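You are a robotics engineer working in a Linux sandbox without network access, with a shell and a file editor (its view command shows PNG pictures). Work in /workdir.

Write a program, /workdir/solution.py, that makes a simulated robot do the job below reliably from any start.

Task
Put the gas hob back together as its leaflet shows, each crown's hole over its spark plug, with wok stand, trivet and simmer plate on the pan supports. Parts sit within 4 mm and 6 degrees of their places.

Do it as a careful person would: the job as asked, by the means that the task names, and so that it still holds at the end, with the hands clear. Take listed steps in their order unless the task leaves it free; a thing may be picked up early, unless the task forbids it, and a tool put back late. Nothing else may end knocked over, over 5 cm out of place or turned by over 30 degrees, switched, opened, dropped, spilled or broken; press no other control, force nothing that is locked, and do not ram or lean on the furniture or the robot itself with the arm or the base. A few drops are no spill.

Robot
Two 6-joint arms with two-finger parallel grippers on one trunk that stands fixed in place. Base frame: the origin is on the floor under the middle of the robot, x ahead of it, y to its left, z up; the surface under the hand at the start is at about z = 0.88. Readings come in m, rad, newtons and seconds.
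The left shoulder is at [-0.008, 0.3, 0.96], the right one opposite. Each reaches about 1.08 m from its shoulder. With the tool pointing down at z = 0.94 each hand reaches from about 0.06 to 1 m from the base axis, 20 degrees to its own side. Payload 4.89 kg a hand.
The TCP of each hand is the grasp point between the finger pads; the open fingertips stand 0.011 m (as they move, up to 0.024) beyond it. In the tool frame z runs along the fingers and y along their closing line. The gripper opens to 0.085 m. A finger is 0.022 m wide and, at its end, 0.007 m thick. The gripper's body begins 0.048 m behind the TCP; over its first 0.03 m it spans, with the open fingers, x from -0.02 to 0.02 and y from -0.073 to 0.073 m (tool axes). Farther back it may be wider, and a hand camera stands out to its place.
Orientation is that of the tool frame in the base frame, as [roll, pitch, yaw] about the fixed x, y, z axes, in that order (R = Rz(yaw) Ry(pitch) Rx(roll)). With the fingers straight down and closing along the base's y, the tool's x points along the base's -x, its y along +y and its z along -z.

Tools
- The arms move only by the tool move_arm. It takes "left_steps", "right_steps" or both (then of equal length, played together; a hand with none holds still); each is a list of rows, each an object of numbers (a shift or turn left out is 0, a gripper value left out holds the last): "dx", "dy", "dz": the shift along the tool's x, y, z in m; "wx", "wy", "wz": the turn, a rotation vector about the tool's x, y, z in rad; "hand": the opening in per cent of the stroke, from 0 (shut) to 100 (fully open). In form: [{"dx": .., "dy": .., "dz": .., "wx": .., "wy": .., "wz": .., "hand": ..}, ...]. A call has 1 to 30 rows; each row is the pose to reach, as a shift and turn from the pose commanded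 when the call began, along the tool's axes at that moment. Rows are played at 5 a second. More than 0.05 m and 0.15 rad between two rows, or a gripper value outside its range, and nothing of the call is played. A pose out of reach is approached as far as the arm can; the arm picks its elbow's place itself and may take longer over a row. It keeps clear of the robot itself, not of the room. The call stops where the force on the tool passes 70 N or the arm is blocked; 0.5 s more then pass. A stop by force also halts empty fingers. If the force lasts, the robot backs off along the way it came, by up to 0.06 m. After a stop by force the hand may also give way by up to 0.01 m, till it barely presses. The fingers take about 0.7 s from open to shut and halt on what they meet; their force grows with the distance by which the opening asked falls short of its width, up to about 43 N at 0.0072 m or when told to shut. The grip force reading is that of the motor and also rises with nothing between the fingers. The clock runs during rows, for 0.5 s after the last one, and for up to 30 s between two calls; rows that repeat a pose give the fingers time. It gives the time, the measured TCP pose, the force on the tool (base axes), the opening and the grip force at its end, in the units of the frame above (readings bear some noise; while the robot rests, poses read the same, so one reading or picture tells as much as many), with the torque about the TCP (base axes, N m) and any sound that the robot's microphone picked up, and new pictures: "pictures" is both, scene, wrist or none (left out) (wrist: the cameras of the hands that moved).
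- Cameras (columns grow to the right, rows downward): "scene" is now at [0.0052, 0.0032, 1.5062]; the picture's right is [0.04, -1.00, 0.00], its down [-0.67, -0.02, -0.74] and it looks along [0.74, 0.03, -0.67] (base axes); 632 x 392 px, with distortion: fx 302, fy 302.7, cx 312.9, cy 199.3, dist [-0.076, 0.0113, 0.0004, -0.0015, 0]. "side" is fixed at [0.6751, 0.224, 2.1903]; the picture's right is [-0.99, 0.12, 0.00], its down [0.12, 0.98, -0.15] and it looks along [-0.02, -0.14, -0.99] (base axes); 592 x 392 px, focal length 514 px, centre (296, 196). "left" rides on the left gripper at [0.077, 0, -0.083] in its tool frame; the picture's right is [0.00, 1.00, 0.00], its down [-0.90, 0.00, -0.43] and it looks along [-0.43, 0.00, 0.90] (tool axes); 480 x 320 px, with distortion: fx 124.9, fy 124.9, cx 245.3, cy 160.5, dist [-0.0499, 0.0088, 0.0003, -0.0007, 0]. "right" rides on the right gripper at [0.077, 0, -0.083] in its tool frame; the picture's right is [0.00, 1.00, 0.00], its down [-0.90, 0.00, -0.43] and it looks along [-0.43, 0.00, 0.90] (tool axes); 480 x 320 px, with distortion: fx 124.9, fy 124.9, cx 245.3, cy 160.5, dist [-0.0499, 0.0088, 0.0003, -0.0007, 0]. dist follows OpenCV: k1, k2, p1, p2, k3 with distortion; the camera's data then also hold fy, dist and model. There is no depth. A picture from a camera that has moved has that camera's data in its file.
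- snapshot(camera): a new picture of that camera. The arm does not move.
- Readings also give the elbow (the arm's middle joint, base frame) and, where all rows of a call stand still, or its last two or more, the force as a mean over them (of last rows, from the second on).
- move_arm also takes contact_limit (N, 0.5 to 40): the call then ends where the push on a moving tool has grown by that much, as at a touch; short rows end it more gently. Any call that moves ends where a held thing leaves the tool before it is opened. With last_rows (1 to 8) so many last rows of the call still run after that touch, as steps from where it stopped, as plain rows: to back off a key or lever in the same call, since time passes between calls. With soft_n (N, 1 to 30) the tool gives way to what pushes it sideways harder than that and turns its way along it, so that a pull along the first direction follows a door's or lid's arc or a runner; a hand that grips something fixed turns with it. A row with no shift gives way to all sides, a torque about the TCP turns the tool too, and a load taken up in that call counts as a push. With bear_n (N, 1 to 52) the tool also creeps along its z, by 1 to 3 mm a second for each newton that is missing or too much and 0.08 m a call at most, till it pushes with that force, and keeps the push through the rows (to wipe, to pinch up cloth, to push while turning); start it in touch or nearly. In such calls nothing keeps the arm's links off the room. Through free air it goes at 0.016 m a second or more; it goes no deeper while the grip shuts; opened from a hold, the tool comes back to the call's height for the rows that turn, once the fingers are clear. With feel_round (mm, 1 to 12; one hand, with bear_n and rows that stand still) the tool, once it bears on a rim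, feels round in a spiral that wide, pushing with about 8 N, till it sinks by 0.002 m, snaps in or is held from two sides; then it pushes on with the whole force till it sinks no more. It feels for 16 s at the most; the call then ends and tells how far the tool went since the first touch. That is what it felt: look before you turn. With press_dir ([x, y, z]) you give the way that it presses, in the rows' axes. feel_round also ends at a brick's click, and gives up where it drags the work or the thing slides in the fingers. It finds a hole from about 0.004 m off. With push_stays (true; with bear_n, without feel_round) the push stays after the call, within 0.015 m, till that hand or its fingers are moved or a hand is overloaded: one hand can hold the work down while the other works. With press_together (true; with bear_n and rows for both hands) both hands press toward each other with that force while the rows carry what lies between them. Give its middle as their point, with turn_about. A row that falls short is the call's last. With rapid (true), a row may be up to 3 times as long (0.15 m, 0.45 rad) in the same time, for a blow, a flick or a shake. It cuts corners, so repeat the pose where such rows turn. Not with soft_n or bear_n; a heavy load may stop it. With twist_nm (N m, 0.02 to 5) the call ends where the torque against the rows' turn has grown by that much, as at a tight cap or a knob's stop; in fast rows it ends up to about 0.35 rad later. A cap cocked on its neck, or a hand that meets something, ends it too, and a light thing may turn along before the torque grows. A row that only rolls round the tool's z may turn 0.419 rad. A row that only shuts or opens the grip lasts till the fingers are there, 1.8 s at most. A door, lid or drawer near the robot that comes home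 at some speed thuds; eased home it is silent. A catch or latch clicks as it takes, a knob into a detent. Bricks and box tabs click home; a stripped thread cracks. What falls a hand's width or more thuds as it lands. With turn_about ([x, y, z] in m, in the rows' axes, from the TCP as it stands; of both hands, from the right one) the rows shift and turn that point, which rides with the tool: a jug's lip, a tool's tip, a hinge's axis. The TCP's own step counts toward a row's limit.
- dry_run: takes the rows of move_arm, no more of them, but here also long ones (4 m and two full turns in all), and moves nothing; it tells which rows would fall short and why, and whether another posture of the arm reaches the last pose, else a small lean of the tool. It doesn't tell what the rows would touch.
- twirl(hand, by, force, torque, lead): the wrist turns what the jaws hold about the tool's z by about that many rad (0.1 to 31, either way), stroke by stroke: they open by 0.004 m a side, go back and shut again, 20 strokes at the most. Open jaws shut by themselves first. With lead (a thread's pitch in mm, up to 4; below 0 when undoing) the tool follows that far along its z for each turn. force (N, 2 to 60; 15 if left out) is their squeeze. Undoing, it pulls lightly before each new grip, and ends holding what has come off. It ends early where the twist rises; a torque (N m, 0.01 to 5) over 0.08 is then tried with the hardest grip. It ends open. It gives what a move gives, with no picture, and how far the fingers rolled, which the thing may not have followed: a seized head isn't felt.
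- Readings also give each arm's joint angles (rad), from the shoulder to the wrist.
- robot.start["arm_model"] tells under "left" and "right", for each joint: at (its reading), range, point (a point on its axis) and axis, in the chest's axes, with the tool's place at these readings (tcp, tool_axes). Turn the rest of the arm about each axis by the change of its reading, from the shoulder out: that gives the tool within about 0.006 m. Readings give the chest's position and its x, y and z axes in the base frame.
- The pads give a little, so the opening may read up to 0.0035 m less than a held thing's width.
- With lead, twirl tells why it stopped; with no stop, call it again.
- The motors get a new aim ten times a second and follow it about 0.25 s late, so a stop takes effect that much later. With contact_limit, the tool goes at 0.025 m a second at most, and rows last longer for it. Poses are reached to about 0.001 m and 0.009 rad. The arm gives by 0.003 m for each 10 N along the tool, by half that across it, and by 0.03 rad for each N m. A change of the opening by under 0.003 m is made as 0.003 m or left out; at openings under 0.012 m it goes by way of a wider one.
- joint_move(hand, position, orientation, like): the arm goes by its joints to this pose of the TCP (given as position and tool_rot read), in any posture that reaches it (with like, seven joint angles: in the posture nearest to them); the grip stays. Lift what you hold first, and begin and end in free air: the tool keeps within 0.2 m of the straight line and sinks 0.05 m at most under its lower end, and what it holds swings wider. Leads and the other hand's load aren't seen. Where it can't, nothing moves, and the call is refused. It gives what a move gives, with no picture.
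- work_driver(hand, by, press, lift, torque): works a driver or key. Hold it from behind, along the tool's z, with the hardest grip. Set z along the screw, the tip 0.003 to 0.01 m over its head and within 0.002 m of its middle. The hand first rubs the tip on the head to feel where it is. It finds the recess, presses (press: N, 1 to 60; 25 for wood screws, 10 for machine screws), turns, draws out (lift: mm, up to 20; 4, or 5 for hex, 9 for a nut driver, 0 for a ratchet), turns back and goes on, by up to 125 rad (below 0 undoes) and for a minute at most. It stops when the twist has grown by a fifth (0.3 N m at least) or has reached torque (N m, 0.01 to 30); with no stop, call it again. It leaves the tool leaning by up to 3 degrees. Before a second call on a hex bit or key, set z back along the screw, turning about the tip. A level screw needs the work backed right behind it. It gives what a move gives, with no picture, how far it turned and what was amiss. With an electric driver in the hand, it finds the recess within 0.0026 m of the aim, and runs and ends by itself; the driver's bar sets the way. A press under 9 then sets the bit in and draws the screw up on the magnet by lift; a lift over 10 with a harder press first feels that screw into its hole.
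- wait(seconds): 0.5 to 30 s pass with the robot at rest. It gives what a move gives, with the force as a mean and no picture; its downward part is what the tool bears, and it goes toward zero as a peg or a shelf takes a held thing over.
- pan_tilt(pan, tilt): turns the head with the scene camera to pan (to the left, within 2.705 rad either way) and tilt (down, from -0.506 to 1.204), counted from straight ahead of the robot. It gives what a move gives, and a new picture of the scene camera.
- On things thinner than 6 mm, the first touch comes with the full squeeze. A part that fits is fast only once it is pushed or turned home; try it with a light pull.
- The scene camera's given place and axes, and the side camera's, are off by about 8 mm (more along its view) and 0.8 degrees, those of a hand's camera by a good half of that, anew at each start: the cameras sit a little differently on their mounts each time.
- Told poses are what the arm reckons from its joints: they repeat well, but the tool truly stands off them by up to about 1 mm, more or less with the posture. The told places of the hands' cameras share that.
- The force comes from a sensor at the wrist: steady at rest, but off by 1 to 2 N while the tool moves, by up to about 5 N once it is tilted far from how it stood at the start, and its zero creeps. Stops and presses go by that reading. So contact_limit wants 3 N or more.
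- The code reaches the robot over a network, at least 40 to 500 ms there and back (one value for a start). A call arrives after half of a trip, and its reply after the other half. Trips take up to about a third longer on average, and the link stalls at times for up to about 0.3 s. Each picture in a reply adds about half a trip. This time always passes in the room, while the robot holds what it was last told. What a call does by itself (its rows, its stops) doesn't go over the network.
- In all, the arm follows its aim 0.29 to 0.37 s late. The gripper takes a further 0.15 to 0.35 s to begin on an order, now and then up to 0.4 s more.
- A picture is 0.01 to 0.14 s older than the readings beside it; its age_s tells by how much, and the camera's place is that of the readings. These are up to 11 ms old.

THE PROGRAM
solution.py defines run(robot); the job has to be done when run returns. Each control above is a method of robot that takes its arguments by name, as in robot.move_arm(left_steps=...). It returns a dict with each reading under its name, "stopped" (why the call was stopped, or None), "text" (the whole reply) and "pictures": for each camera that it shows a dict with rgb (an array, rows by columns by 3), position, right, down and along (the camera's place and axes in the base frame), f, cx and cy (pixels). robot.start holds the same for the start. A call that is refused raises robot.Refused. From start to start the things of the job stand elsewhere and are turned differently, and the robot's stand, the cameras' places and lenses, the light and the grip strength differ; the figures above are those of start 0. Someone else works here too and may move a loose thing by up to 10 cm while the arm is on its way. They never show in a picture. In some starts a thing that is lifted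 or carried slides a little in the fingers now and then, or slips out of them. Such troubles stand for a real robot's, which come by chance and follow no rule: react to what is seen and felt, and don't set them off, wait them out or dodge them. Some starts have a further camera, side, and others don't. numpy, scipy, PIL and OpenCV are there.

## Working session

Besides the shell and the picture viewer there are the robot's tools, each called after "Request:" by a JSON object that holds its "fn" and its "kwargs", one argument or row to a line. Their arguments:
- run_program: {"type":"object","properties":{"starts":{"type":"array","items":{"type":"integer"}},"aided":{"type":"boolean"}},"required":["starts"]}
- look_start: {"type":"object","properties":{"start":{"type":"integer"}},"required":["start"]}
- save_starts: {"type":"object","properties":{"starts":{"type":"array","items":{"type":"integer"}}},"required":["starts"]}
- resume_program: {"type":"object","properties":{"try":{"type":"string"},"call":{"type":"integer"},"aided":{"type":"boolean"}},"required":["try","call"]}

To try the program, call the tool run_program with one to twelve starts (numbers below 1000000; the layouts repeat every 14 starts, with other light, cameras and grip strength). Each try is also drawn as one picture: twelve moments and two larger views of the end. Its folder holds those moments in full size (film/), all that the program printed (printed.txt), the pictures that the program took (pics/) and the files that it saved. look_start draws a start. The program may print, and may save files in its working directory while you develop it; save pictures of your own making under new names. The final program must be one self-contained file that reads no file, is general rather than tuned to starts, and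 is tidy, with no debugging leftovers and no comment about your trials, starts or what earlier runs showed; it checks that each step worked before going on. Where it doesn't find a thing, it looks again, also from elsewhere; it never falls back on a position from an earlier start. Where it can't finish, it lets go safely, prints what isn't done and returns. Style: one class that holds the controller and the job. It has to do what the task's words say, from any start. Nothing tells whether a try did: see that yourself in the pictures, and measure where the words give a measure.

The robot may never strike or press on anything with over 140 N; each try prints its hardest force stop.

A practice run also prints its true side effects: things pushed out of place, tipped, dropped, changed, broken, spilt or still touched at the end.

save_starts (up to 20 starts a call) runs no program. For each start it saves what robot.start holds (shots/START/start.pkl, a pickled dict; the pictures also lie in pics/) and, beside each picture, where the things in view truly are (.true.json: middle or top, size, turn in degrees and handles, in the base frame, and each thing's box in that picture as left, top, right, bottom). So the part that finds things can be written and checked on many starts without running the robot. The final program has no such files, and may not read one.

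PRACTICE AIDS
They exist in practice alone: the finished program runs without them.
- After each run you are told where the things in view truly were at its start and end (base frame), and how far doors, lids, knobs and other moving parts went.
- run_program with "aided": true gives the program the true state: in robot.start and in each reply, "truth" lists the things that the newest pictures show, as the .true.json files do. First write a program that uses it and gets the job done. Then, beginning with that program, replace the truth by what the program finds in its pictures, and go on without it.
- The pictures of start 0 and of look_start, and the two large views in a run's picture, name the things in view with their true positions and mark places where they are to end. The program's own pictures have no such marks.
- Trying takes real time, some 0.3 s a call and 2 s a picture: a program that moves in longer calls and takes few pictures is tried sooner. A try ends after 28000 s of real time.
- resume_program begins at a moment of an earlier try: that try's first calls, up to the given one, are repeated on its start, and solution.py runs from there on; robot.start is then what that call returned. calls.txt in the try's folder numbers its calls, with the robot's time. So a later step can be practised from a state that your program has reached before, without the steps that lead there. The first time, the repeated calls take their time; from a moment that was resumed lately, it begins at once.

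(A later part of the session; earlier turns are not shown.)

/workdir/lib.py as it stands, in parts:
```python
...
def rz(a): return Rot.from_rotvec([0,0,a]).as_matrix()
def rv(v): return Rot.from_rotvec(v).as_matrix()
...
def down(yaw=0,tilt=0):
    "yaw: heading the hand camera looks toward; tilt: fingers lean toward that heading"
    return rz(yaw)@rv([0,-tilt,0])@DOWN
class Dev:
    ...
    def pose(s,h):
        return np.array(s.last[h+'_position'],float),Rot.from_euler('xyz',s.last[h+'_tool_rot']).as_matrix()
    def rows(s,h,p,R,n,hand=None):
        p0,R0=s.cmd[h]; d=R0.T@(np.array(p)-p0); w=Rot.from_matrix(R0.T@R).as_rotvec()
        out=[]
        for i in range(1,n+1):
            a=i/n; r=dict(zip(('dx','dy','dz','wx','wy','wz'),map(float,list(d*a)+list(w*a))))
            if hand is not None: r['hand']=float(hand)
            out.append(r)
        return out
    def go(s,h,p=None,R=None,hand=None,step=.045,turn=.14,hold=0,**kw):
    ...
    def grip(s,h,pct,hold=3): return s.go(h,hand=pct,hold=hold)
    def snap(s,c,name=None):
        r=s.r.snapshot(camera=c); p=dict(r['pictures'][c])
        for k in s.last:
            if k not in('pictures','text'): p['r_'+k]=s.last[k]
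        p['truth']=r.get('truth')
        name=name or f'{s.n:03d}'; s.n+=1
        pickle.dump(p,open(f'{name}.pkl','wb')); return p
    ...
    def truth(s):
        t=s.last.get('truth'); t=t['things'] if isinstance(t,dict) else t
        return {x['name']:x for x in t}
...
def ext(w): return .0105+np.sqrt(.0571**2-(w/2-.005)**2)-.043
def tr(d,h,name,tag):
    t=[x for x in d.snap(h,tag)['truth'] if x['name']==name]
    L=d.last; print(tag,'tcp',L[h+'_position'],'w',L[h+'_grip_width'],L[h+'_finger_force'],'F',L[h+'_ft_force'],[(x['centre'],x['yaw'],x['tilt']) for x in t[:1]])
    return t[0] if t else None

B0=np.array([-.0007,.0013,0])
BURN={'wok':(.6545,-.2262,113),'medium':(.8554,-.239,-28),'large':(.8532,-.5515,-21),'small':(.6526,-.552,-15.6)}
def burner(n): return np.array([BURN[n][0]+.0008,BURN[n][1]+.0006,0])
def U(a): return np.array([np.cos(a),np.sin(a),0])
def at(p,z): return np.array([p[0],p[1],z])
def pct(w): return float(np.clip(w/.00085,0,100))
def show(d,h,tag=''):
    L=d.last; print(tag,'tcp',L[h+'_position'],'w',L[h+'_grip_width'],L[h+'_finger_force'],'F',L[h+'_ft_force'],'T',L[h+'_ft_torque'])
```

```bash
cd /workdir
cat > solution.py <<'EOF'
import sys,os; sys.path.insert(0,'/workdir')
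from lib import *
rad=np.radians
def run(robot):
    d=Dev(robot); T=d.truth(); h='left'
    d.go('right',[.3,-.5,1.3],down(0))
    name='large burner crown'
    def T1():
        return [x for x in d.r.snapshot(camera=h)['truth'] if x['name']==name][0]
    c=np.array(T[name]['centre'])
    for beta,back in ((25,.016),(15,.016)):
        yaw=-1.2; R=down(yaw,rad(beta)); k=R@[.011,0,.0108]
        p=c-back*U(yaw)
        d.go(h,at(p,1.0)-k,R,hand=100); d.go(h,at(p,.92)-k,R); d.go(h,at(p,.90)-k,R); d.go(h,at(p,.90)-k,R)
        for z in np.arange(.897,.878,-.002):
            d.go(h,at(p,z)-k,R,hold=2); L=d.last; t=T1()
            print(beta,round(z,4),np.round(d.pose(h)[0]+k-at(c,.88),4),L[h+'_grip_width'],L[h+'_finger_force'],L[h+'_ft_force'],t['centre'],t['tilt'])
            if L['stopped'] or L[h+'_ft_force'][2]>50 or d.pose(h)[0][2]+k[2]<.883: break
        d.snap(h,f'w{beta}')
        d.go(h,at(p,.93)-k,R,step=.01,hold=2); t=tr(d,h,name,f'up{beta}')
        if t['centre'][2]>.9: break
        c=np.array(t['centre'])
EOF
```

```text
(no output)
```

Request:
{"fn": "run_program", "kwargs": {
  "starts": [0],
  "aided": true
}}

```text
start 0: the program ran to its end; ended at 31 s after 28 calls; force stops 0; side effects: crown large is still touched; picture: runs/012_start0/film.png
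truly, at the start (base frame, m): medium burner crown middle [0.909, 0.172, 0.889], turned 86.0 degrees; medium burner cap middle [0.809, -0.062, 0.882], turned -90.0 degrees; wok burner crown middle [0.665, 0.255, 0.891], turned -98.0 degrees; wok centre cap middle [0.613, 0.06, 0.882], turned -90.0 degrees; wok burner ring middle [0.615, -0.028, 0.883], turned -90.0 degrees; large burner crown middle [0.795, 0.094, 0.889], turned -153.0 degrees; large burner cap middle [0.738, -0.013, 0.882], turned -90.0 degrees; small burner crown middle [0.536, 0.148, 0.89], turned -10.0 degrees; small burner cap middle [0.839, -0.002, 0.882], turned -90.0 degrees; left pan support middle [1.031, -0.28, 1.077], turned -89.0 degrees; right pan support middle [1.031, -0.56, 1.078], turned -90.0 degrees; wok stand middle [0.4, 0.252, 0.901], turned -77.0 degrees; brass trivet middle [0.454, 0.015, 0.888], turned -93.0 degrees; simmer plate middle [0.364, 0.103, 0.89], turned 133.0 degrees
truly, at the end (base frame, m): medium burner crown middle [0.909, 0.172, 0.889], turned 86.0 degrees; medium burner cap middle [0.809, -0.062, 0.882], turned -90.0 degrees; wok burner crown middle [0.665, 0.255, 0.891], turned -98.0 degrees; wok centre cap middle [0.613, 0.06, 0.882], turned -90.0 degrees; wok burner ring middle [0.615, -0.028, 0.883], turned -90.0 degrees; large burner crown middle [0.796, 0.093, 0.928], turned -153.0 degrees; large burner cap middle [0.738, -0.013, 0.882], turned -90.0 degrees; small burner crown middle [0.536, 0.148, 0.89], turned -10.0 degrees; small burner cap middle [0.839, -0.002, 0.882], turned -90.0 degrees; left pan support middle [1.031, -0.28, 1.077], turned -89.0 degrees; right pan support middle [1.031, -0.56, 1.078], turned -90.0 degrees; wok stand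 middle [0.4, 0.252, 0.901], turned -77.0 degrees; brass trivet middle [0.454, 0.015, 0.888], turned -93.0 degrees; simmer plate middle [0.364, 0.103, 0.89], turned 133.0 degrees; steel wool scourer middle [0.786, 0.182, 0.896]; soap bar middle [0.659, 0.143, 0.893], turned -36.0 degrees
25 0.897 [-0.0058  0.0147  0.016 ] 0.0852 0.0 [-0.2, -0.2, -0.5] [0.795, 0.094, 0.889] 0
25 0.895 [-0.0057  0.0147  0.016 ] 0.0852 0.0 [0.2, -0.2, -0.6] [0.795, 0.094, 0.889] 0
25 0.893 [-0.0057  0.0146  0.0131] 0.0852 0.2 [0.1, -0.5, -0.2] [0.795, 0.094, 0.889] 0
25 0.891 [-0.0058  0.0148  0.0107] 0.0855 0.4 [0.4, -0.2, 0.7] [0.796, 0.094, 0.889] 0
25 0.889 [-0.0057  0.015   0.0103] 0.0855 0.9 [-0.7, -0.2, 3.2] [0.796, 0.094, 0.889] 0
25 0.887 [-0.0056  0.0151  0.01  ] 0.0855 0.0 [-1.7, -0.4, 9.0] [0.796, 0.094, 0.889] 0
25 0.885 [-0.0056  0.0152  0.0099] 0.0861 0.3 [-2.2, -0.6, 10.9] [0.796, 0.094, 0.889] 0
25 0.883 [-0.0056  0.0152  0.0097] 0.0861 1.2 [-2.9, -0.5, 14.4] [0.796, 0.094, 0.889] 0
25 0.881 [-0.0056  0.0152  0.0095] 0.0861 0.7 [-3.4, -0.6, 18.2] [0.796, 0.094, 0.889] 0
25 0.879 [-0.0055  0.0152  0.0093] 0.0861 1.5 [-3.6, -0.7, 21.4] [0.796, 0.094, 0.889] 0
up25 tcp [0.7914, 0.1035, 0.9428] w 0.0861 0.9 F [0.0, 0.1, -1.7] [([0.796, 0.093, 0.928], -153.0, 0)]
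```

```bash
cd /workdir; cat > solution.py <<'EOF'
import sys,os; sys.path.insert(0,'/workdir')
from lib import *
rad=np.radians
def run(robot):
    d=Dev(robot); T=d.truth(); h='right'
    d.go('left',[.3,.35,1.3],down(0))
    name='large burner crown'
    def T1():
        return [x for x in d.r.snapshot(camera=h)['truth'] if x['name']==name][0]
    c=np.array(T[name]['centre'])+B0; k=np.array([0,0,-.0108])
    d.go(h,[.72,.03,1.0],down(-1.2),hand=100)
    for yaw in (-60,-67,-74,-81,-88,-95,-102,-109):
        R=down(rad(yaw))
        d.go(h,at(c,.903)-k,R); d.go(h,at(c,.903)-k,R); d.go(h,at(c,.885)-k,R,step=.001,contact_limit=3); L=d.last; t=T1()
        print('P',yaw,np.round(d.pose(h)[0]+k-at(c,.88),4),L[h+'_grip_width'],L[h+'_finger_force'],L[h+'_ft_force'],t['centre'],t['yaw'],t['tilt'])
        d.go(h,at(c,.903)-k,R); t=T1(); c=np.array(t['centre'])+B0
        if t['centre'][2]>.891: print('stuck'); break
    yaw=rad(-85); R=down(yaw); y0=rad(t['yaw']); d.go(h,at(c,.903)-k,R); d.go(h,at(c,.903)-k,R)
    for z in np.arange(.895,.86,-.004):
        d.go(h,at(c,z)-k,R,hold=2); L=d.last; t=T1()
        print('P',round(z,4),np.round(d.pose(h)[0]+k-at(c,.88),4),L[h+'_grip_width'],L[h+'_finger_force'],L[h+'_ft_force'],t['centre'],t['tilt'])
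        if L['stopped'] or L[h+'_ft_force'][2]>35: break
    d.grip(h,0); tr(d,h,name,'shut')
    d.go(h,at(c,.95)-k,R,step=.01,hold=2); tr(d,h,name,'up')
    b=burner('large'); R2=down(yaw+rad(BURN['large'][2])-y0)
    d.go(h,[.75,-.15,.96],down(0)); d.go(h,at(b,.96),R2); t=tr(d,h,name,'over')
    e=(b-B0-np.array(t['centre']))[:2]
    if np.linalg.norm(e)>.02: return
    b[:2]+=e; d.go(h,at(b,.93),R2); d.go(h,at(b,.93),R2); tr(d,h,name,'low')
    d.go(h,at(b,.895),R2,step=.002,contact_limit=4); tr(d,h,name,'touch')
    d.grip(h,100); tr(d,h,name,'open')
    p=d.pose(h)[0]
    for s in (.005,.01,.015,.02,.025,.03):
        d.go(h,p+R2[:,0]*s,R2,step=.002,hold=2); tr(d,h,name,f'out{s}')
    d.go(h,at(p+R2[:,0]*.03,.97),R2); tr(d,h,name,'end')
EOF
```

```text
(no output)
```

Request:
{"fn": "run_program", "kwargs": {
  "starts": [0],
  "aided": true
}}

```text
start 0: the program ran to its end; ended at 86 s after 71 calls; force stops 0; side effects: none; picture: runs/013_start0/film.png
truly, at the start (base frame, m): medium burner crown middle [0.909, 0.172, 0.889], turned 86.0 degrees; medium burner cap middle [0.809, -0.062, 0.882], turned -90.0 degrees; wok burner crown middle [0.665, 0.255, 0.891], turned -98.0 degrees; wok centre cap middle [0.613, 0.06, 0.882], turned -90.0 degrees; wok burner ring middle [0.615, -0.028, 0.883], turned -90.0 degrees; large burner crown middle [0.795, 0.094, 0.889], turned -153.0 degrees; large burner cap middle [0.738, -0.013, 0.882], turned -90.0 degrees; small burner crown middle [0.536, 0.148, 0.89], turned -10.0 degrees; small burner cap middle [0.839, -0.002, 0.882], turned -90.0 degrees; left pan support middle [1.031, -0.28, 1.077], turned -89.0 degrees; right pan support middle [1.031, -0.56, 1.078], turned -90.0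 degrees; wok stand middle [0.4, 0.252, 0.901], turned -77.0 degrees; brass trivet middle [0.454, 0.015, 0.888], turned -93.0 degrees; simmer plate middle [0.364, 0.103, 0.89], turned 133.0 degrees
truly, at the end (base frame, m): medium burner crown middle [0.909, 0.172, 0.889], turned 86.0 degrees; medium burner cap middle [0.809, -0.062, 0.882], turned -90.0 degrees; wok burner crown middle [0.665, 0.255, 0.891], turned -98.0 degrees; wok centre cap middle [0.613, 0.06, 0.882], turned -90.0 degrees; wok burner ring middle [0.615, -0.028, 0.883], turned -90.0 degrees; large burner crown middle [0.803, 0.095, 0.889], turned -154.0 degrees; large burner cap middle [0.738, -0.013, 0.882], turned -90.0 degrees; small burner crown middle [0.536, 0.148, 0.89], turned -10.0 degrees; small burner cap middle [0.839, -0.002, 0.882], turned -90.0 degrees; left pan support middle [1.031, -0.28, 1.077], turned -89.0 degrees; right pan support middle [1.031, -0.56, 1.078], turned -90.0 degrees; wok stand middle [0.4, 0.252, 0.901], turned -77.0 degrees; brass trivet middle [0.454, 0.015, 0.888], turned -93.0 degrees; simmer plate middle [0.364, 0.103, 0.89], turned 133.0 degrees; kettle base middle [0.782, -0.846, 0.891], turned -130.0 degrees; top pan unit pan drawer middle [0.725, -0.356, 0.756], slid to 0.0 (shut 0.0, open 0.475)
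truly, parts that move: top pan unit pan drawer slides from 0 (shut) to 475 (open) mm: 0 at the start, 0 to 0 on the way, 0 at the end
.5, 1.2] [0.794, 0.093, 0.89] -153.0 2
STOP right stopped in row 9 (right hand): the force on the tool changed by as much as  [0.7942 0.0949 0.9083] [-0.2, 0.4, 1.4]
P -67 [-0.0001 -0.0004  0.0175] 0.0852 0.7 [-0.2, 0.4, 1.4] [0.795, 0.094, 0.889] -153.0 0
STOP right stopped in row 9 (right hand): the force on the tool changed by as much as  [0.7939 0.0953 0.9081] [0.3, 0.6, 0.5]
P -74 [-0.0004  0.      0.0173] 0.0852 0.7 [0.3, 0.6, 0.5] [0.795, 0.094, 0.89] -153.0 2
STOP right stopped in row 8 (right hand): the force on the tool changed by as much as  [0.7942 0.0953 0.9083] [0.1, 0.0, 0.9]
P -81 [-0.0001  0.      0.0175] 0.0852 0.2 [0.1, 0.0, 0.9] [0.795, 0.094, 0.889] -153.0 0
STOP right stopped in row 9 (right hand): the force on the tool changed by as much as  [0.7945 0.0951 0.908 ] [-0.1, 0.2, 0.7]
P -88 [ 0.0002 -0.0002  0.0172] 0.0852 1.0 [-0.1, 0.2, 0.7] [0.795, 0.094, 0.89] -153.0 3
STOP right stopped in row 8 (right hand): the force on the tool changed by as much as  [0.7946 0.0959 0.9082] [0.3, 0.0, 0.0]
P -95 [0.0003 0.0006 0.0174] 0.0852 0.3 [0.3, 0.0, 0.0] [0.795, 0.094, 0.889] -153.0 0
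STOP right stopped in row 10 (right hand): the force on the tool changed by as much as [0.7943 0.0952 0.9084] [0.3, 0.8, 0.4]
P -102 [ 0.     -0.0001  0.0176] 0.0852 0.1 [0.3, 0.8, 0.4] [0.795, 0.094, 0.889] -153.0 0
STOP right stopped in row 10 (right hand): the force on the tool changed by as much as [0.7944 0.0949 0.9081] [0.4, 0.2, 1.2]
P -109 [ 0.0001 -0.0004  0.0173] 0.0852 0.0 [0.4, 0.2, 1.2] [0.795, 0.094, 0.889] -153.0 0
P 0.895 [0.     0.     0.0172] 0.0852 0.9 [0.9, 1.2, 3.9] [0.795, 0.094, 0.889] 0
P 0.891 [-0.0001  0.      0.0169] 0.0855 1.8 [-0.8, 0.2, 9.9] [0.795, 0.094, 0.889] 0
P 0.887 [-0.0001 -0.0003  0.0164] 0.0855 1.4 [-5.1, -1.2, 16.3] [0.795, 0.094, 0.889] 0
P 0.883 [-0.0002 -0.0003  0.016 ] 0.0864 1.4 [-0.2, 0.5, 22.0] [0.795, 0.094, 0.889] 0
P 0.879 [-0.0002 -0.0003  0.0159] 0.0864 1.8 [0.8, 1.0, 28.6] [0.795, 0.094, 0.889] 0
P 0.875 [-0.0003 -0.0003  0.0161] 0.0864 1.9 [0.9, 0.8, 35.2] [0.795, 0.094, 0.889] 0
shut tcp [0.794, 0.095, 0.907] w 0.0864 42.8 F [-0.4, 0.7, 35.3] [([0.795, 0.094, 0.889], -153.0, 0)]
STOP right stopped in row 5 (right hand): the held thing left the tool; the commanded  [0.7948 0.0954 0.925 ] [0.0, -0.1, -0.1]
up tcp [0.7948, 0.0954, 0.925] w 0.0447 2.6 F [0.0, -0.1, -0.1] [([0.803, 0.095, 0.889], -154.0, 0)]
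over tcp [0.8527, -0.5515, 0.9618] w 0.0 34.4 F [-0.3, 1.2, 0.5] [([0.803, 0.095, 0.889], -154.0, 0)]
```

```bash
cd /workdir; grep -v STOP runs/013_start0/printed.txt | head -20 | cut -c1-160
```

```text
P -60 [ 0.0001 -0.0001  0.017 ] 0.0852 0.4 [0.1, 0.5, 1.2] [0.794, 0.093, 0.89] -153.0 2
P -67 [-0.0001 -0.0004  0.0175] 0.0852 0.7 [-0.2, 0.4, 1.4] [0.795, 0.094, 0.889] -153.0 0
P -74 [-0.0004  0.      0.0173] 0.0852 0.7 [0.3, 0.6, 0.5] [0.795, 0.094, 0.89] -153.0 2
P -81 [-0.0001  0.      0.0175] 0.0852 0.2 [0.1, 0.0, 0.9] [0.795, 0.094, 0.889] -153.0 0
P -88 [ 0.0002 -0.0002  0.0172] 0.0852 1.0 [-0.1, 0.2, 0.7] [0.795, 0.094, 0.89] -153.0 3
P -95 [0.0003 0.0006 0.0174] 0.0852 0.3 [0.3, 0.0, 0.0] [0.795, 0.094, 0.889] -153.0 0
P -102 [ 0.     -0.0001  0.0176] 0.0852 0.1 [0.3, 0.8, 0.4] [0.795, 0.094, 0.889] -153.0 0
P -109 [ 0.0001 -0.0004  0.0173] 0.0852 0.0 [0.4, 0.2, 1.2] [0.795, 0.094, 0.889] -153.0 0
P 0.895 [0.     0.     0.0172] 0.0852 0.9 [0.9, 1.2, 3.9] [0.795, 0.094, 0.889] 0
P 0.891 [-0.0001  0.      0.0169] 0.0855 1.8 [-0.8, 0.2, 9.9] [0.795, 0.094, 0.889] 0
P 0.887 [-0.0001 -0.0003  0.0164] 0.0855 1.4 [-5.1, -1.2, 16.3] [0.795, 0.094, 0.889] 0
P 0.883 [-0.0002 -0.0003  0.016 ] 0.0864 1.4 [-0.2, 0.5, 22.0] [0.795, 0.094, 0.889] 0
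P 0.879 [-0.0002 -0.0003  0.0159] 0.0864 1.8 [0.8, 1.0, 28.6] [0.795, 0.094, 0.889] 0
P 0.875 [-0.0003 -0.0003  0.0161] 0.0864 1.9 [0.9, 0.8, 35.2] [0.795, 0.094, 0.889] 0
shut tcp [0.794, 0.095, 0.907] w 0.0864 42.8 F [-0.4, 0.7, 35.3] [([0.795, 0.094, 0.889], -153.0, 0)]
up tcp [0.7948, 0.0954, 0.925] w 0.0447 2.6 F [0.0, -0.1, -0.1] [([0.803, 0.095, 0.889], -154.0, 0)]
over tcp [0.8527, -0.5515, 0.9618] w 0.0 34.4 F [-0.3, 1.2, 0.5] [([0.803, 0.095, 0.889], -154.0, 0)]
```

```bash
cd /workdir; cat > solution.py <<'EOF'
import sys,os; sys.path.insert(0,'/workdir')
from lib import *
rad=np.radians
def run(robot):
    d=Dev(robot); T=d.truth(); h='left'
    d.go('right',[.3,-.5,1.3],down(0))
    name='large burner crown'
    def T1():
        return [x for x in d.r.snapshot(camera=h)['truth'] if x['name']==name][0]
    c=np.array(T[name]['centre']); yaw=-1.4
    d.go(h,[.75,.12,1.0],down(yaw),hand=100)
    for beta,back,F in ((0,.011,55),(10,.014,55),(25,.016,55),(40,.016,55),(25,.016,35)):
        R=down(yaw,rad(beta)); k=R@[.011,0,.0108]; p=c-back*U(yaw); z0=.8974-back*np.tan(rad(beta))
        d.go(h,at(p,.91)-k,R); d.go(h,at(p,.90)-k,R); d.go(h,at(p,z0)-k,R,step=.004)
        out=[]
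        for z in np.arange(z0-.006,.82,-.006):
            d.go(h,at(p,z)-k,R,step=.003,hold=1); L=d.last; q=d.pose(h)[0]+k
            out.append((round(L[h+'_ft_force'][2]),round((z0-q[2])*1e3,1),L[h+'_grip_width']))
            if L['stopped'] or L[h+'_ft_force'][2]>F or q[2]<.8815: break
        t=T1(); print('P',beta,out,t['centre'],t['tilt'],L[h+'_ft_force'])
        d.go(h,at(p,.90)-k,R,step=.01,hold=2); t=T1(); w=[d.last[h+'_grip_width']]
        for i in range(3): d.last=robot.wait(seconds=6); w.append(d.last[h+'_grip_width'])
        t2=T1(); print('P up',t['centre'],t['tilt'],w,t2['centre'],t2['tilt'],d.last[h+'_ft_force'])
        if t2['centre'][2]>.891:
            for s in (.04,0,.04,0): d.go(h,at(p,.90)-k+[-s,0,0],R)
            t2=T1(); print('P shaken',t2['centre'],t2['tilt'],d.last[h+'_grip_width'])
            d.go(h,at(p,.88)-k,R,step=.003,contact_limit=3); q=d.pose(h)[0]
            d.go(h,q+[0,0,.002],R); d.grip(h,0,2); print('P sq',d.last[h+'_grip_width'],d.last[h+'_ft_force'],T1()); d.grip(h,100)
            d.go(h,at(p,.90)-k,R,step=.01); t2=T1(); print('P rel',t2['centre'],t2['tilt'],d.last[h+'_grip_width'])
            if t2['centre'][2]>.891:
                d.go(h,at(p,.88)-k,R,step=.003,contact_limit=3); q=d.pose(h)[0]; d.go(h,q+[0,0,.001],R)
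                d.go(h,q+[0,0,.001],R@rv([.2,0,0]),step=.003,turn=.04); d.go(h,q+[0,0,.02],R); t2=T1(); print('P roll',t2['centre'],t2['tilt'],d.last[h+'_grip_width'])
                if t2['centre'][2]>.891: break
        c=np.array(t2['centre'])
EOF
```

```text
(no output)
```

Request:
{"fn": "run_program", "kwargs": {
  "starts": [0],
  "aided": true
}}

```text
start 0: the program ran to its end; ended at 242 s after 124 calls; force stops 0; side effects: none; picture: runs/014_start0/film.png
truly, at the start (base frame, m): medium burner crown middle [0.909, 0.172, 0.889], turned 86.0 degrees; medium burner cap middle [0.809, -0.062, 0.882], turned -90.0 degrees; wok burner crown middle [0.665, 0.255, 0.891], turned -98.0 degrees; wok centre cap middle [0.613, 0.06, 0.882], turned -90.0 degrees; wok burner ring middle [0.615, -0.028, 0.883], turned -90.0 degrees; large burner crown middle [0.795, 0.094, 0.889], turned -153.0 degrees; large burner cap middle [0.738, -0.013, 0.882], turned -90.0 degrees; small burner crown middle [0.536, 0.148, 0.89], turned -10.0 degrees; small burner cap middle [0.839, -0.002, 0.882], turned -90.0 degrees; left pan support middle [1.031, -0.28, 1.077], turned -89.0 degrees; right pan support middle [1.031, -0.56, 1.078], turned -90.0 degrees; wok stand middle [0.4, 0.252, 0.901], turned -77.0 degrees; brass trivet middle [0.454, 0.015, 0.888], turned -93.0 degrees; simmer plate middle [0.364, 0.103, 0.89], turned 133.0 degrees
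truly, at the end (base frame, m): medium burner crown middle [0.909, 0.172, 0.889], turned 86.0 degrees; medium burner cap middle [0.809, -0.062, 0.882], turned -90.0 degrees; wok burner crown middle [0.665, 0.255, 0.891], turned -98.0 degrees; wok centre cap middle [0.613, 0.06, 0.882], turned -90.0 degrees; wok burner ring middle [0.615, -0.028, 0.883], turned -90.0 degrees; large burner crown middle [0.806, 0.058, 0.889], turned -169.0 degrees; large burner cap middle [0.738, -0.013, 0.882], turned -90.0 degrees; small burner crown middle [0.536, 0.148, 0.89], turned -10.0 degrees; small burner cap middle [0.839, -0.002, 0.882], turned -90.0 degrees; left pan support middle [1.031, -0.28, 1.077], turned -89.0 degrees; right pan support middle [1.031, -0.56, 1.078], turned -90.0 degrees; wok stand middle [0.4, 0.252, 0.901], turned -77.0 degrees; brass trivet middle [0.454, 0.015, 0.888], turned -93.0 degrees; simmer plate middle [0.364, 0.103, 0.89], turned 133.0 degrees; steel wool scourer middle [0.786, 0.181, 0.896]; soap bar middle [0.659, 0.143, 0.893], turned -36.0 degrees
.0), 0.0864), (31, np.float64(1.6), 0.0864), (42, np.float64(1.8), 0.0864), (50, np.float64(2.1), 0.0867), (61, np.float64(2.3), 0.0867)] [0.794, 0.092, 0.889] 0 [-12.8, 3.6, 61.4]
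P up [0.793, 0.092, 0.896] 1 [0.0867, 0.0867, 0.0867, 0.0867] [0.793, 0.092, 0.896] 1 [0.0, -0.2, -1.2]
P shaken [0.793, 0.093, 0.897] 1 0.0867
STOP left stopped in row 5 (left hand): the force on the tool changed by as much as w [0.7924 0.0977 0.9053] [-0.3, 0.2, 1.1]
P sq 0.0849 [-0.1, 0.0, 1.9] {'name': 'large burner crown', 'centre': [0.794, 0.093, 0.889], 'size': [0.089, 0.089, 0.018], 'yaw': -156.0, 'tilt': 0, 'foot_top_z': [0.88, 0.898]}
P rel [0.794, 0.093, 0.889] 0 0.0852
P 25 [(14, np.float64(-0.3), 0.0861), (24, np.float64(0.4), 0.0861), (34, np.float64(1.0), 0.0864), (43, np.float64(1.4), 0.0867), (54, np.float64(1.9), 0.0867), (64, np.float64(2.4), 0.0873)] [0.795, 0.093, 0.889] 0 [-10.2, 1.4, 63.8]
P up [0.794, 0.093, 0.9] 1 [0.0873, 0.0873, 0.0873, 0.0873] [0.794, 0.093, 0.9] 1 [0.3, -0.1, -2.2]
P shaken [0.794, 0.092, 0.902] 1 0.0873
STOP left stopped in row 6 (left hand): the force on the tool changed by as much as w [0.7928 0.103  0.9023] [-0.3, 0.3, 0.3]
P sq 0.0531 [7.8, 0.4, 23.1] {'name': 'large burner crown', 'centre': [0.78, 0.081, 0.892], 'size': [0.089, 0.089, 0.018], 'yaw': -164.0, 'tilt': 12, 'foot_top_z': [0.874, 0.911]}
short left [0.793 0.103 0.904] [0.794 0.104 0.922] head pan, tilt: [0.035, 0.735]
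P rel [0.796, 0.084, 0.89] 3 0.0861
short left [0.794 0.098 0.925] [0.792 0.098 0.907] head pan, tilt: [0.035, 0.735]
P 40 [(4, np.float64(2.4), 0.0855), (14, np.float64(4.2), 0.0855)] [0.798, 0.076, 0.89] 4 [-0.8, -0.5, 13.6]
P up [0.797, 0.077, 0.889] 0 [0.0852, 0.0852, 0.0852, 0.0852] [0.797, 0.077, 0.889] 0 [-0.1, -1.3, -1.3]
P 25 [(12, np.float64(0.1), 0.0861), (21, np.float64(0.6), 0.0861), (31, np.float64(1.1), 0.0864), (42, np.float64(1.6), 0.0867)] [0.797, 0.077, 0.889] 0 [-7.8, -0.1, 41.7]
P up [0.797, 0.077, 0.9] 1 [0.0867, 0.0867, 0.0864, 0.0864] [0.797, 0.077, 0.9] 1 [0.1, -0.7, -2.2]
P shaken [0.797, 0.076, 0.9] 1 0.0864
STOP left stopped in row 6 (left hand): the force on the tool changed by as much as w [0.7953 0.087  0.9033] [-0.5, -0.3, -0.4]
P sq 0.0816 [-1.6, 0.1, 6.4] {'name': 'large burner crown', 'centre': [0.799, 0.073, 0.889], 'size': [0.089, 0.089, 0.018], 'yaw': -168.0, 'tilt': 0, 'foot_top_z': [0.88, 0.899]}
short left [0.795 0.087 0.914] [0.794 0.087 0.91 ] head pan, tilt: [0.035, 0.735]
P rel [0.806, 0.058, 0.889] 0 0.0852
```

```bash
cd /workdir; cat runs/014_start0/printed.txt | sed 's/np.float64//g' | head -c 3500 | cut -c1-330
```

```text
P 0 [(11, (0.8), 0.0855), (20, (1.0), 0.0855), (30, (1.6), 0.0855), (40, (2.0), 0.0855), (50, (2.6), 0.0855), (61, (3.1), 0.0873)] [0.796, 0.093, 0.889] 0 [-14.0, 3.2, 61.1]
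P up [0.796, 0.094, 0.894] 1 [0.0873, 0.0873, 0.0873, 0.0873] [0.796, 0.094, 0.894] 1 [-0.2, -0.1, -1.3]
P shaken [0.796, 0.094, 0.894] 2 0.0873
STOP left stopped in row 4 (left hand): the force on the tool changed by as much as w [0.7955 0.0939 0.906 ] [-0.4, 0.2, 0.9]
STOP left stopped in row 1 (left hand): the held thing left the tool; the commanded p [0.7965 0.0925 0.9208] [0.4, 0.3, 2.2]
P sq 0.0 [0.4, 0.3, 2.2] {'name': 'large burner crown', 'centre': [0.807, 0.095, 0.889], 'size': [0.089, 0.089, 0.018], 'yaw': -155.0, 'tilt': 0, 'foot_top_z': [0.88, 0.898]}
P rel [0.793, 0.093, 0.889] 0 0.0852
P 10 [(11, (0.5), 0.0861), (21, (1.0), 0.0864), (31, (1.6), 0.0864), (42, (1.8), 0.0864), (50, (2.1), 0.0867), (61, (2.3), 0.0867)] [0.794, 0.092, 0.889] 0 [-12.8, 3.6, 61.4]
P up [0.793, 0.092, 0.896] 1 [0.0867, 0.0867, 0.0867, 0.0867] [0.793, 0.092, 0.896] 1 [0.0, -0.2, -1.2]
P shaken [0.793, 0.093, 0.897] 1 0.0867
STOP left stopped in row 5 (left hand): the force on the tool changed by as much as w [0.7924 0.0977 0.9053] [-0.3, 0.2, 1.1]
P sq 0.0849 [-0.1, 0.0, 1.9] {'name': 'large burner crown', 'centre': [0.794, 0.093, 0.889], 'size': [0.089, 0.089, 0.018], 'yaw': -156.0, 'tilt': 0, 'foot_top_z': [0.88, 0.898]}
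P rel [0.794, 0.093, 0.889] 0 0.0852
P 25 [(14, (-0.3), 0.0861), (24, (0.4), 0.0861), (34, (1.0), 0.0864), (43, (1.4), 0.0867), (54, (1.9), 0.0867), (64, (2.4), 0.0873)] [0.795, 0.093, 0.889] 0 [-10.2, 1.4, 63.8]
P up [0.794, 0.093, 0.9] 1 [0.0873, 0.0873, 0.0873, 0.0873] [0.794, 0.093, 0.9] 1 [0.3, -0.1, -2.2]
P shaken [0.794, 0.092, 0.902] 1 0.0873
STOP left stopped in row 6 (left hand): the force on the tool changed by as much as w [0.7928 0.103  0.9023] [-0.3, 0.3, 0.3]
P sq 0.0531 [7.8, 0.4, 23.1] {'name': 'large burner crown', 'centre': [0.78, 0.081, 0.892], 'size': [0.089, 0.089, 0.018], 'yaw': -164.0, 'tilt': 12, 'foot_top_z': [0.874, 0.911]}
short left [0.793 0.103 0.904] [0.794 0.104 0.922] head pan, tilt: [0.035, 0.735]
P rel [0.796, 0.084, 0.89] 3 0.0861
short left [0.794 0.098 0.925] [0.792 0.098 0.907] head pan, tilt: [0.035, 0.735]
P 40 [(4, (2.4), 0.0855), (14, (4.2), 0.0855)] [0.798, 0.076, 0.89] 4 [-0.8, -0.5, 13.6]
P up [0.797, 0.077, 0.889] 0 [0.0852, 0.0852, 0.0852, 0.0852] [0.797, 0.077, 0.889] 0 [-0.1, -1.3, -1.3]
P 25 [(12, (0.1), 0.0861), (21, (0.6), 0.0861), (31, (1.1), 0.0864), (42, (1.6), 0.0867)] [0.797, 0.077, 0.889] 0 [-7.8, -0.1, 41.7]
P up [0.797, 0.077, 0.9] 1 [0.0867, 0.0867, 0.0864, 0.0864] [0.797, 0.077, 0.9] 1 [0.1, -0.7, -2.2]
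P shaken [0.797, 0.076, 0.9] 1 0.0864
STOP left stopped in row 6 (left hand): the force on the tool changed by as much as w [0.7953 0.087  0.9033] [-0.5, -0.3, -0.4]
P sq 0.0816 [-1.6, 0.1, 6.4] {'name': 'large burner crown', 'centre': [0.799, 0.073, 0.889], 'size': [0.089, 0.089, 0.018], 'yaw': -168.0, 'tilt': 0, 'foot_top_z': [0.88, 0.899]}
short left [0.795 0.087 0.914] [0.794 0.087 0.91 ] head pan, tilt: [0.035, 0.735]
P rel [0.806, 0.058, 0.889] 0 0.0852
```

```bash
cd /workdir
cat >> lib.py <<'EOF'
rad=np.radians
def T1(d,name,h='right'):
    t=[x for x in d.r.snapshot(camera=h)['truth'] if x['name']==name]
    return t[0] if t else None
def path(d,h,poses,**kw):
    p0,R0=d.cmd[h]; rows=[]
    for p,R,hand in poses:
        r=dict(zip(('dx','dy','dz','wx','wy','wz'),map(float,list(R0.T@(p-p0))+list(Rot.from_matrix(R0.T@R).as_rotvec())))); r['hand']=float(hand); rows.append(r)
    d.last=d.r.move_arm(**{h+'_steps':rows},**kw)
    if d.last['stopped']: print('STOP',d.last['stopped'][:80]); d.cmd[h]=d.pose(h)
    else: d.cmd[h]=(np.array(poses[-1][0]),poses[-1][1])
EOF
cat > solution.py <<'EOF'
import sys,os; sys.path.insert(0,'/workdir')
from lib import *
def run(robot):
    d=Dev(robot); T=d.truth(); h='right'
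    d.go('left',[.3,.35,1.3],down(0))
    # large crown
    name='large burner crown'; c=np.array(T[name]['centre'])+B0; y0=rad(T[name]['yaw']); yaw=rad(-85); beta=rad(10); back=.013
    R=down(yaw,beta); k=R@[.011,0,.0108]; p=c-back*U(yaw); z0=.8974-back*np.tan(beta)
    d.go(h,[.72,.05,1.0],R,hand=100); d.go(h,at(p,.91)-k,R); d.go(h,at(p,.90)-k,R); d.go(h,at(p,z0-.024)-k,R,step=.004,hold=1); tr(d,h,name,'wedge')
    off=at(c,.88)-d.pose(h)[0]
    d.go(h,at(p,.93)-k,R,step=.01); tr(d,h,name,'up')
    b=burner('large'); turn=rad(BURN['large'][2])-y0; R2=rz(turn)@R; off=rz(turn)@off
    d.go(h,[.75,-.15,.95],rz(turn/2)@R); d.go(h,at(b,.92)-off,R2); t=tr(d,h,name,'over')
    e=(b-B0-np.array(t['centre']))[:2]; print(e)
    if np.linalg.norm(e)>.02: return
    b[:2]+=e; d.go(h,at(b,.905)-off,R2); d.go(h,at(b,.905)-off,R2); tr(d,h,name,'low')
    d.go(h,at(b,.88)-off,R2,step=.002,contact_limit=4); tr(d,h,name,'touch')
    p=d.pose(h)[0]
    for s in (.004,.008,.012,.016,.025):
        d.go(h,p-U(yaw+turn)*s,R2,step=.002,hold=1); tr(d,h,name,f'out{s}')
    d.go(h,at(p-U(yaw+turn)*.025,.97),R2); tr(d,h,name,'end')
    # small crown
    name='small burner crown'; c=np.array(T[name]['centre'])+B0; y0=rad(T[name]['yaw']); R=down(.3)
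    d.go(h,at(c,1.0),R,hand=pct(.065)); d.go(h,at(c,.93),R); d.go(h,at(c,.889+ext(.047)),R,step=.005); d.grip(h,0)
    d.go(h,at(c,.97),R); b=burner('small')
    for dy in (60,12,8,-12,-8,0):
        R2=down(.3+rad(BURN['small'][2]+dy)-y0)
        d.go(h,at(b,.945),R2); d.go(h,at(b,.933),R2); d.go(h,at(b,.933),R2); d.go(h,at(b,.90),R2,step=.002,contact_limit=3); tr(d,h,name,f'yaw{dy}'); d.go(h,at(b,.935),R2)
    d.go(h,at(b,.90),R2,step=.002,contact_limit=3); d.grip(h,pct(.065)); d.go(h,at(b,.96),R2,hand=pct(.075)); tr(d,h,name,'s_end')
    # small cap
    name='small burner cap'; c=np.array(T[name]['centre'])+B0; R=down(rad(90+5))
    d.go(h,at(c,.98),R,hand=pct(.064)); d.go(h,at(c,.91),R); d.go(h,at(c,.89),R,step=.002,contact_limit=3); p=d.pose(h)[0]; show(d,h,'cap floor')
    p[2]+=ext(.054)-ext(.064)+.0002; d.go(h,p,R); d.grip(h,0); tr(d,h,name,'c_shut'); d.go(h,at(c,.96),R); d.go(h,at(b,.96),R); tr(d,h,name,'c_over')
    for off in (0,.001,.002,.003,.005,.008,-.002,-.003):
        q=b+[off,0,0]; d.go(h,at(q,.935),R); d.go(h,at(q,.935),R); d.go(h,at(q,.91),R,step=.002,contact_limit=3); tr(d,h,name,f'cap{off}'); d.go(h,at(q,.935),R)
    d.go(h,at(b,.935),R); d.go(h,at(b,.91),R,step=.002,contact_limit=3); d.grip(h,pct(.07)); d.go(h,at(b,.97),R); tr(d,h,name,'c_end')
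    # medium cap out of the way
    name='medium burner cap'; c=np.array(T[name]['centre'])+B0; R=down(rad(-45))
    d.go(h,at(c,.98),R,hand=pct(.084)); d.go(h,at(c,.91),R); d.go(h,at(c,.88),R,step=.002,contact_limit=3); p=d.pose(h)[0]; show(d,h,'cap floor')
    p[2]+=ext(.074)-ext(.084)+.0002; d.go(h,p,R); d.grip(h,0); tr(d,h,name,'m_shut'); d.go(h,p+[0,0,.02],R); q=np.array([.80,.085,p[2]]); d.go(h,q+[0,0,.02],R); d.go(h,q,R,step=.005); d.grip(h,100); d.go(h,at(q,.97),R); tr(d,h,name,'m_end')
EOF
```

```text
(no output)
```

Request:
{"fn": "run_program", "kwargs": {
  "starts": [0],
  "aided": true
}}

```text
start 0: the program ran to its end; ended at 20 s after 11 calls; force stops 0; side effects: none; picture: runs/015_start0/film.png
truly, at the start (base frame, m): medium burner crown middle [0.909, 0.172, 0.889], turned 86.0 degrees; medium burner cap middle [0.809, -0.062, 0.882], turned -90.0 degrees; wok burner crown middle [0.665, 0.255, 0.891], turned -98.0 degrees; wok centre cap middle [0.613, 0.06, 0.882], turned -90.0 degrees; wok burner ring middle [0.615, -0.028, 0.883], turned -90.0 degrees; large burner crown middle [0.795, 0.094, 0.889], turned -153.0 degrees; large burner cap middle [0.738, -0.013, 0.882], turned -90.0 degrees; small burner crown middle [0.536, 0.148, 0.89], turned -10.0 degrees; small burner cap middle [0.839, -0.002, 0.882], turned -90.0 degrees; left pan support middle [1.031, -0.28, 1.077], turned -89.0 degrees; right pan support middle [1.031, -0.56, 1.078], turned -90.0 degrees; wok stand middle [0.4, 0.252, 0.901], turned -77.0 degrees; brass trivet middle [0.454, 0.015, 0.888], turned -93.0 degrees; simmer plate middle [0.364, 0.103, 0.89], turned 133.0 degrees
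truly, at the end (base frame, m): medium burner crown middle [0.909, 0.172, 0.889], turned 86.0 degrees; medium burner cap middle [0.809, -0.062, 0.882], turned -90.0 degrees; wok burner crown middle [0.665, 0.255, 0.891], turned -98.0 degrees; wok centre cap middle [0.613, 0.06, 0.882], turned -90.0 degrees; wok burner ring middle [0.615, -0.028, 0.883], turned -90.0 degrees; large burner crown middle [0.795, 0.094, 0.889], turned -153.0 degrees; large burner cap middle [0.738, -0.013, 0.882], turned -90.0 degrees; small burner crown middle [0.536, 0.148, 0.89], turned -10.0 degrees; small burner cap middle [0.839, -0.002, 0.882], turned -90.0 degrees; left pan support middle [1.031, -0.28, 1.077], turned -89.0 degrees; right pan support middle [1.031, -0.56, 1.078], turned -90.0 degrees; wok stand middle [0.4, 0.252, 0.901], turned -77.0 degrees; brass trivet middle [0.454, 0.015, 0.888], turned -93.0 degrees; simmer plate middle [0.364, 0.103, 0.89], turned 133.0 degrees; kettle base middle [0.782, -0.846, 0.891], turned -130.0 degrees; gas cock middle [1.012, -0.802, 1.09], turned to 90.0 degrees (shut 90.0, open 0.0)
truly, parts that move: gas cock turns from 90 (shut) to 0 (open) degrees: 90 at the start, 90 to 90 on the way, 90 at the end
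short right [0.794 0.099 0.923] [0.773 0.085 0.941] head pan, tilt: [0.035, 0.735]
short right [0.794 0.099 0.913] [0.775 0.086 0.937] head pan, tilt: [0.035, 0.735]
short right [0.794 0.099 0.884] [0.781 0.09  0.915] head pan, tilt: [0.035, 0.735]
wedge tcp [0.7809, 0.0901, 0.915] w 0.0852 0.0 F [0.5, 0.0, 0.2] [([0.795, 0.094, 0.889], -153.0, 0)]
short right [0.794 0.099 0.943] [0.782 0.09  0.917] head pan, tilt: [0.035, 0.735]
up tcp [0.7816, 0.0902, 0.9167] w 0.0852 0.1 F [0.5, 0.3, -0.1] [([0.795, 0.094, 0.889], -153.0, 0)]
over tcp [0.8659, -0.5579, 0.957] w 0.0852 0.0 F [-0.1, 0.8, -0.4] [([0.795, 0.094, 0.889], -153.0, 0)]
[ 0.0597 -0.6462]
```

```bash
cd /workdir; grep -v STOP runs/015_start0/printed.txt | head -24 | cut -c1-160; tail -1 runs/015_start0/calls.txt | cut -c1-100
```

```text
short right [0.794 0.099 0.923] [0.773 0.085 0.941] head pan, tilt: [0.035, 0.735]
short right [0.794 0.099 0.913] [0.775 0.086 0.937] head pan, tilt: [0.035, 0.735]
short right [0.794 0.099 0.884] [0.781 0.09  0.915] head pan, tilt: [0.035, 0.735]
wedge tcp [0.7809, 0.0901, 0.915] w 0.0852 0.0 F [0.5, 0.0, 0.2] [([0.795, 0.094, 0.889], -153.0, 0)]
short right [0.794 0.099 0.943] [0.782 0.09  0.917] head pan, tilt: [0.035, 0.735]
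up tcp [0.7816, 0.0902, 0.9167] w 0.0852 0.1 F [0.5, 0.3, -0.1] [([0.795, 0.094, 0.889], -153.0, 0)]
over tcp [0.8659, -0.5579, 0.957] w 0.0852 0.0 F [-0.1, 0.8, -0.4] [([0.795, 0.094, 0.889], -153.0, 0)]
[ 0.0597 -0.6462]
11 19.9 s snapshot
```

```bash
cd /workdir; sed -i 's/yaw=rad(-85); beta=rad(10)/yaw=rad(45); beta=rad(10)/' solution.py
```

```text
(no output)
```

Request:
{"fn": "run_program", "kwargs": {
  "starts": [0],
  "aided": true
}}

```text
start 0: the program ran to its end; ended at 19 s after 11 calls; force stops 0; side effects: crown large is still touched; picture: runs/016_start0/film.png
truly, at the start (base frame, m): medium burner crown middle [0.909, 0.172, 0.889], turned 86.0 degrees; medium burner cap middle [0.809, -0.062, 0.882], turned -90.0 degrees; wok burner crown middle [0.665, 0.255, 0.891], turned -98.0 degrees; wok centre cap middle [0.613, 0.06, 0.882], turned -90.0 degrees; wok burner ring middle [0.615, -0.028, 0.883], turned -90.0 degrees; large burner crown middle [0.795, 0.094, 0.889], turned -153.0 degrees; large burner cap middle [0.738, -0.013, 0.882], turned -90.0 degrees; small burner crown middle [0.536, 0.148, 0.89], turned -10.0 degrees; small burner cap middle [0.839, -0.002, 0.882], turned -90.0 degrees; left pan support middle [1.031, -0.28, 1.077], turned -89.0 degrees; right pan support middle [1.031, -0.56, 1.078], turned -90.0 degrees; wok stand middle [0.4, 0.252, 0.901], turned -77.0 degrees; brass trivet middle [0.454, 0.015, 0.888], turned -93.0 degrees; simmer plate middle [0.364, 0.103, 0.89], turned 133.0 degrees
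truly, at the end (base frame, m): medium burner crown middle [0.909, 0.172, 0.889], turned 86.0 degrees; medium burner cap middle [0.809, -0.062, 0.882], turned -90.0 degrees; wok burner crown middle [0.665, 0.255, 0.891], turned -98.0 degrees; wok centre cap middle [0.613, 0.06, 0.882], turned -90.0 degrees; wok burner ring middle [0.615, -0.028, 0.883], turned -90.0 degrees; large burner crown middle [0.832, -0.462, 0.931], turned -36.0 degrees; large burner cap middle [0.738, -0.013, 0.882], turned -90.0 degrees; small burner crown middle [0.536, 0.148, 0.89], turned -10.0 degrees; small burner cap middle [0.839, -0.002, 0.882], turned -90.0 degrees; left pan support middle [1.031, -0.28, 1.077], turned -89.0 degrees; right pan support middle [1.031, -0.56, 1.078], turned -90.0 degrees; wok stand middle [0.4, 0.252, 0.901], turned -77.0 degrees; brass trivet middle [0.454, 0.015, 0.888], turned -93.0 degrees; simmer plate middle [0.364, 0.103, 0.89], turned 133.0 degrees; top pan unit pan drawer middle [0.725, -0.356, 0.756], slid to 0.0 (shut 0.0, open 0.475); wok burner knob middle [0.533, -0.45, 0.896], turned to 0.0 degrees (shut 0.0, open 270.0)
truly, parts that move: top pan unit pan drawer slides from 0 (shut) to 475 (open) mm: 0 at the start, 0 to 0 on the way, 0 at the end; wok burner knob turns from 0 (shut) to 270 (open) degrees: 0 at the start, 0 to 0 on the way, 0 at the end
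wedge tcp [0.7921, 0.0925, 0.9065] w 0.0864 2.0 F [-7.6, -4.9, 36.6] [([0.795, 0.094, 0.889], -153.0, 0)]
up tcp [0.7913, 0.0926, 0.9418] w 0.0864 1.7 F [-0.4, 0.2, -0.4] [([0.794, 0.094, 0.925], -153.0, 0)]
short right [ 0.858 -0.551  0.946] [ 0.835 -0.463  0.949] head pan, tilt: [0.035, 0.735]
over tcp [0.8347, -0.4628, 0.9488] w 0.0864 1.9 F [0.4, -0.2, -0.9] [([0.832, -0.462, 0.931], -36.0, 1)]
[ 0.0227 -0.0902]
```

```bash
cd /workdir; grep -v STOP runs/016_start0/printed.txt | head -24 | cut -c1-160; tail -1 runs/016_start0/calls.txt | cut -c1-100
```

```text
wedge tcp [0.7921, 0.0925, 0.9065] w 0.0864 2.0 F [-7.6, -4.9, 36.6] [([0.795, 0.094, 0.889], -153.0, 0)]
up tcp [0.7913, 0.0926, 0.9418] w 0.0864 1.7 F [-0.4, 0.2, -0.4] [([0.794, 0.094, 0.925], -153.0, 0)]
short right [ 0.858 -0.551  0.946] [ 0.835 -0.463  0.949] head pan, tilt: [0.035, 0.735]
over tcp [0.8347, -0.4628, 0.9488] w 0.0864 1.9 F [0.4, -0.2, -0.9] [([0.832, -0.462, 0.931], -36.0, 1)]
[ 0.0227 -0.0902]
11 19.1 s snapshot
```

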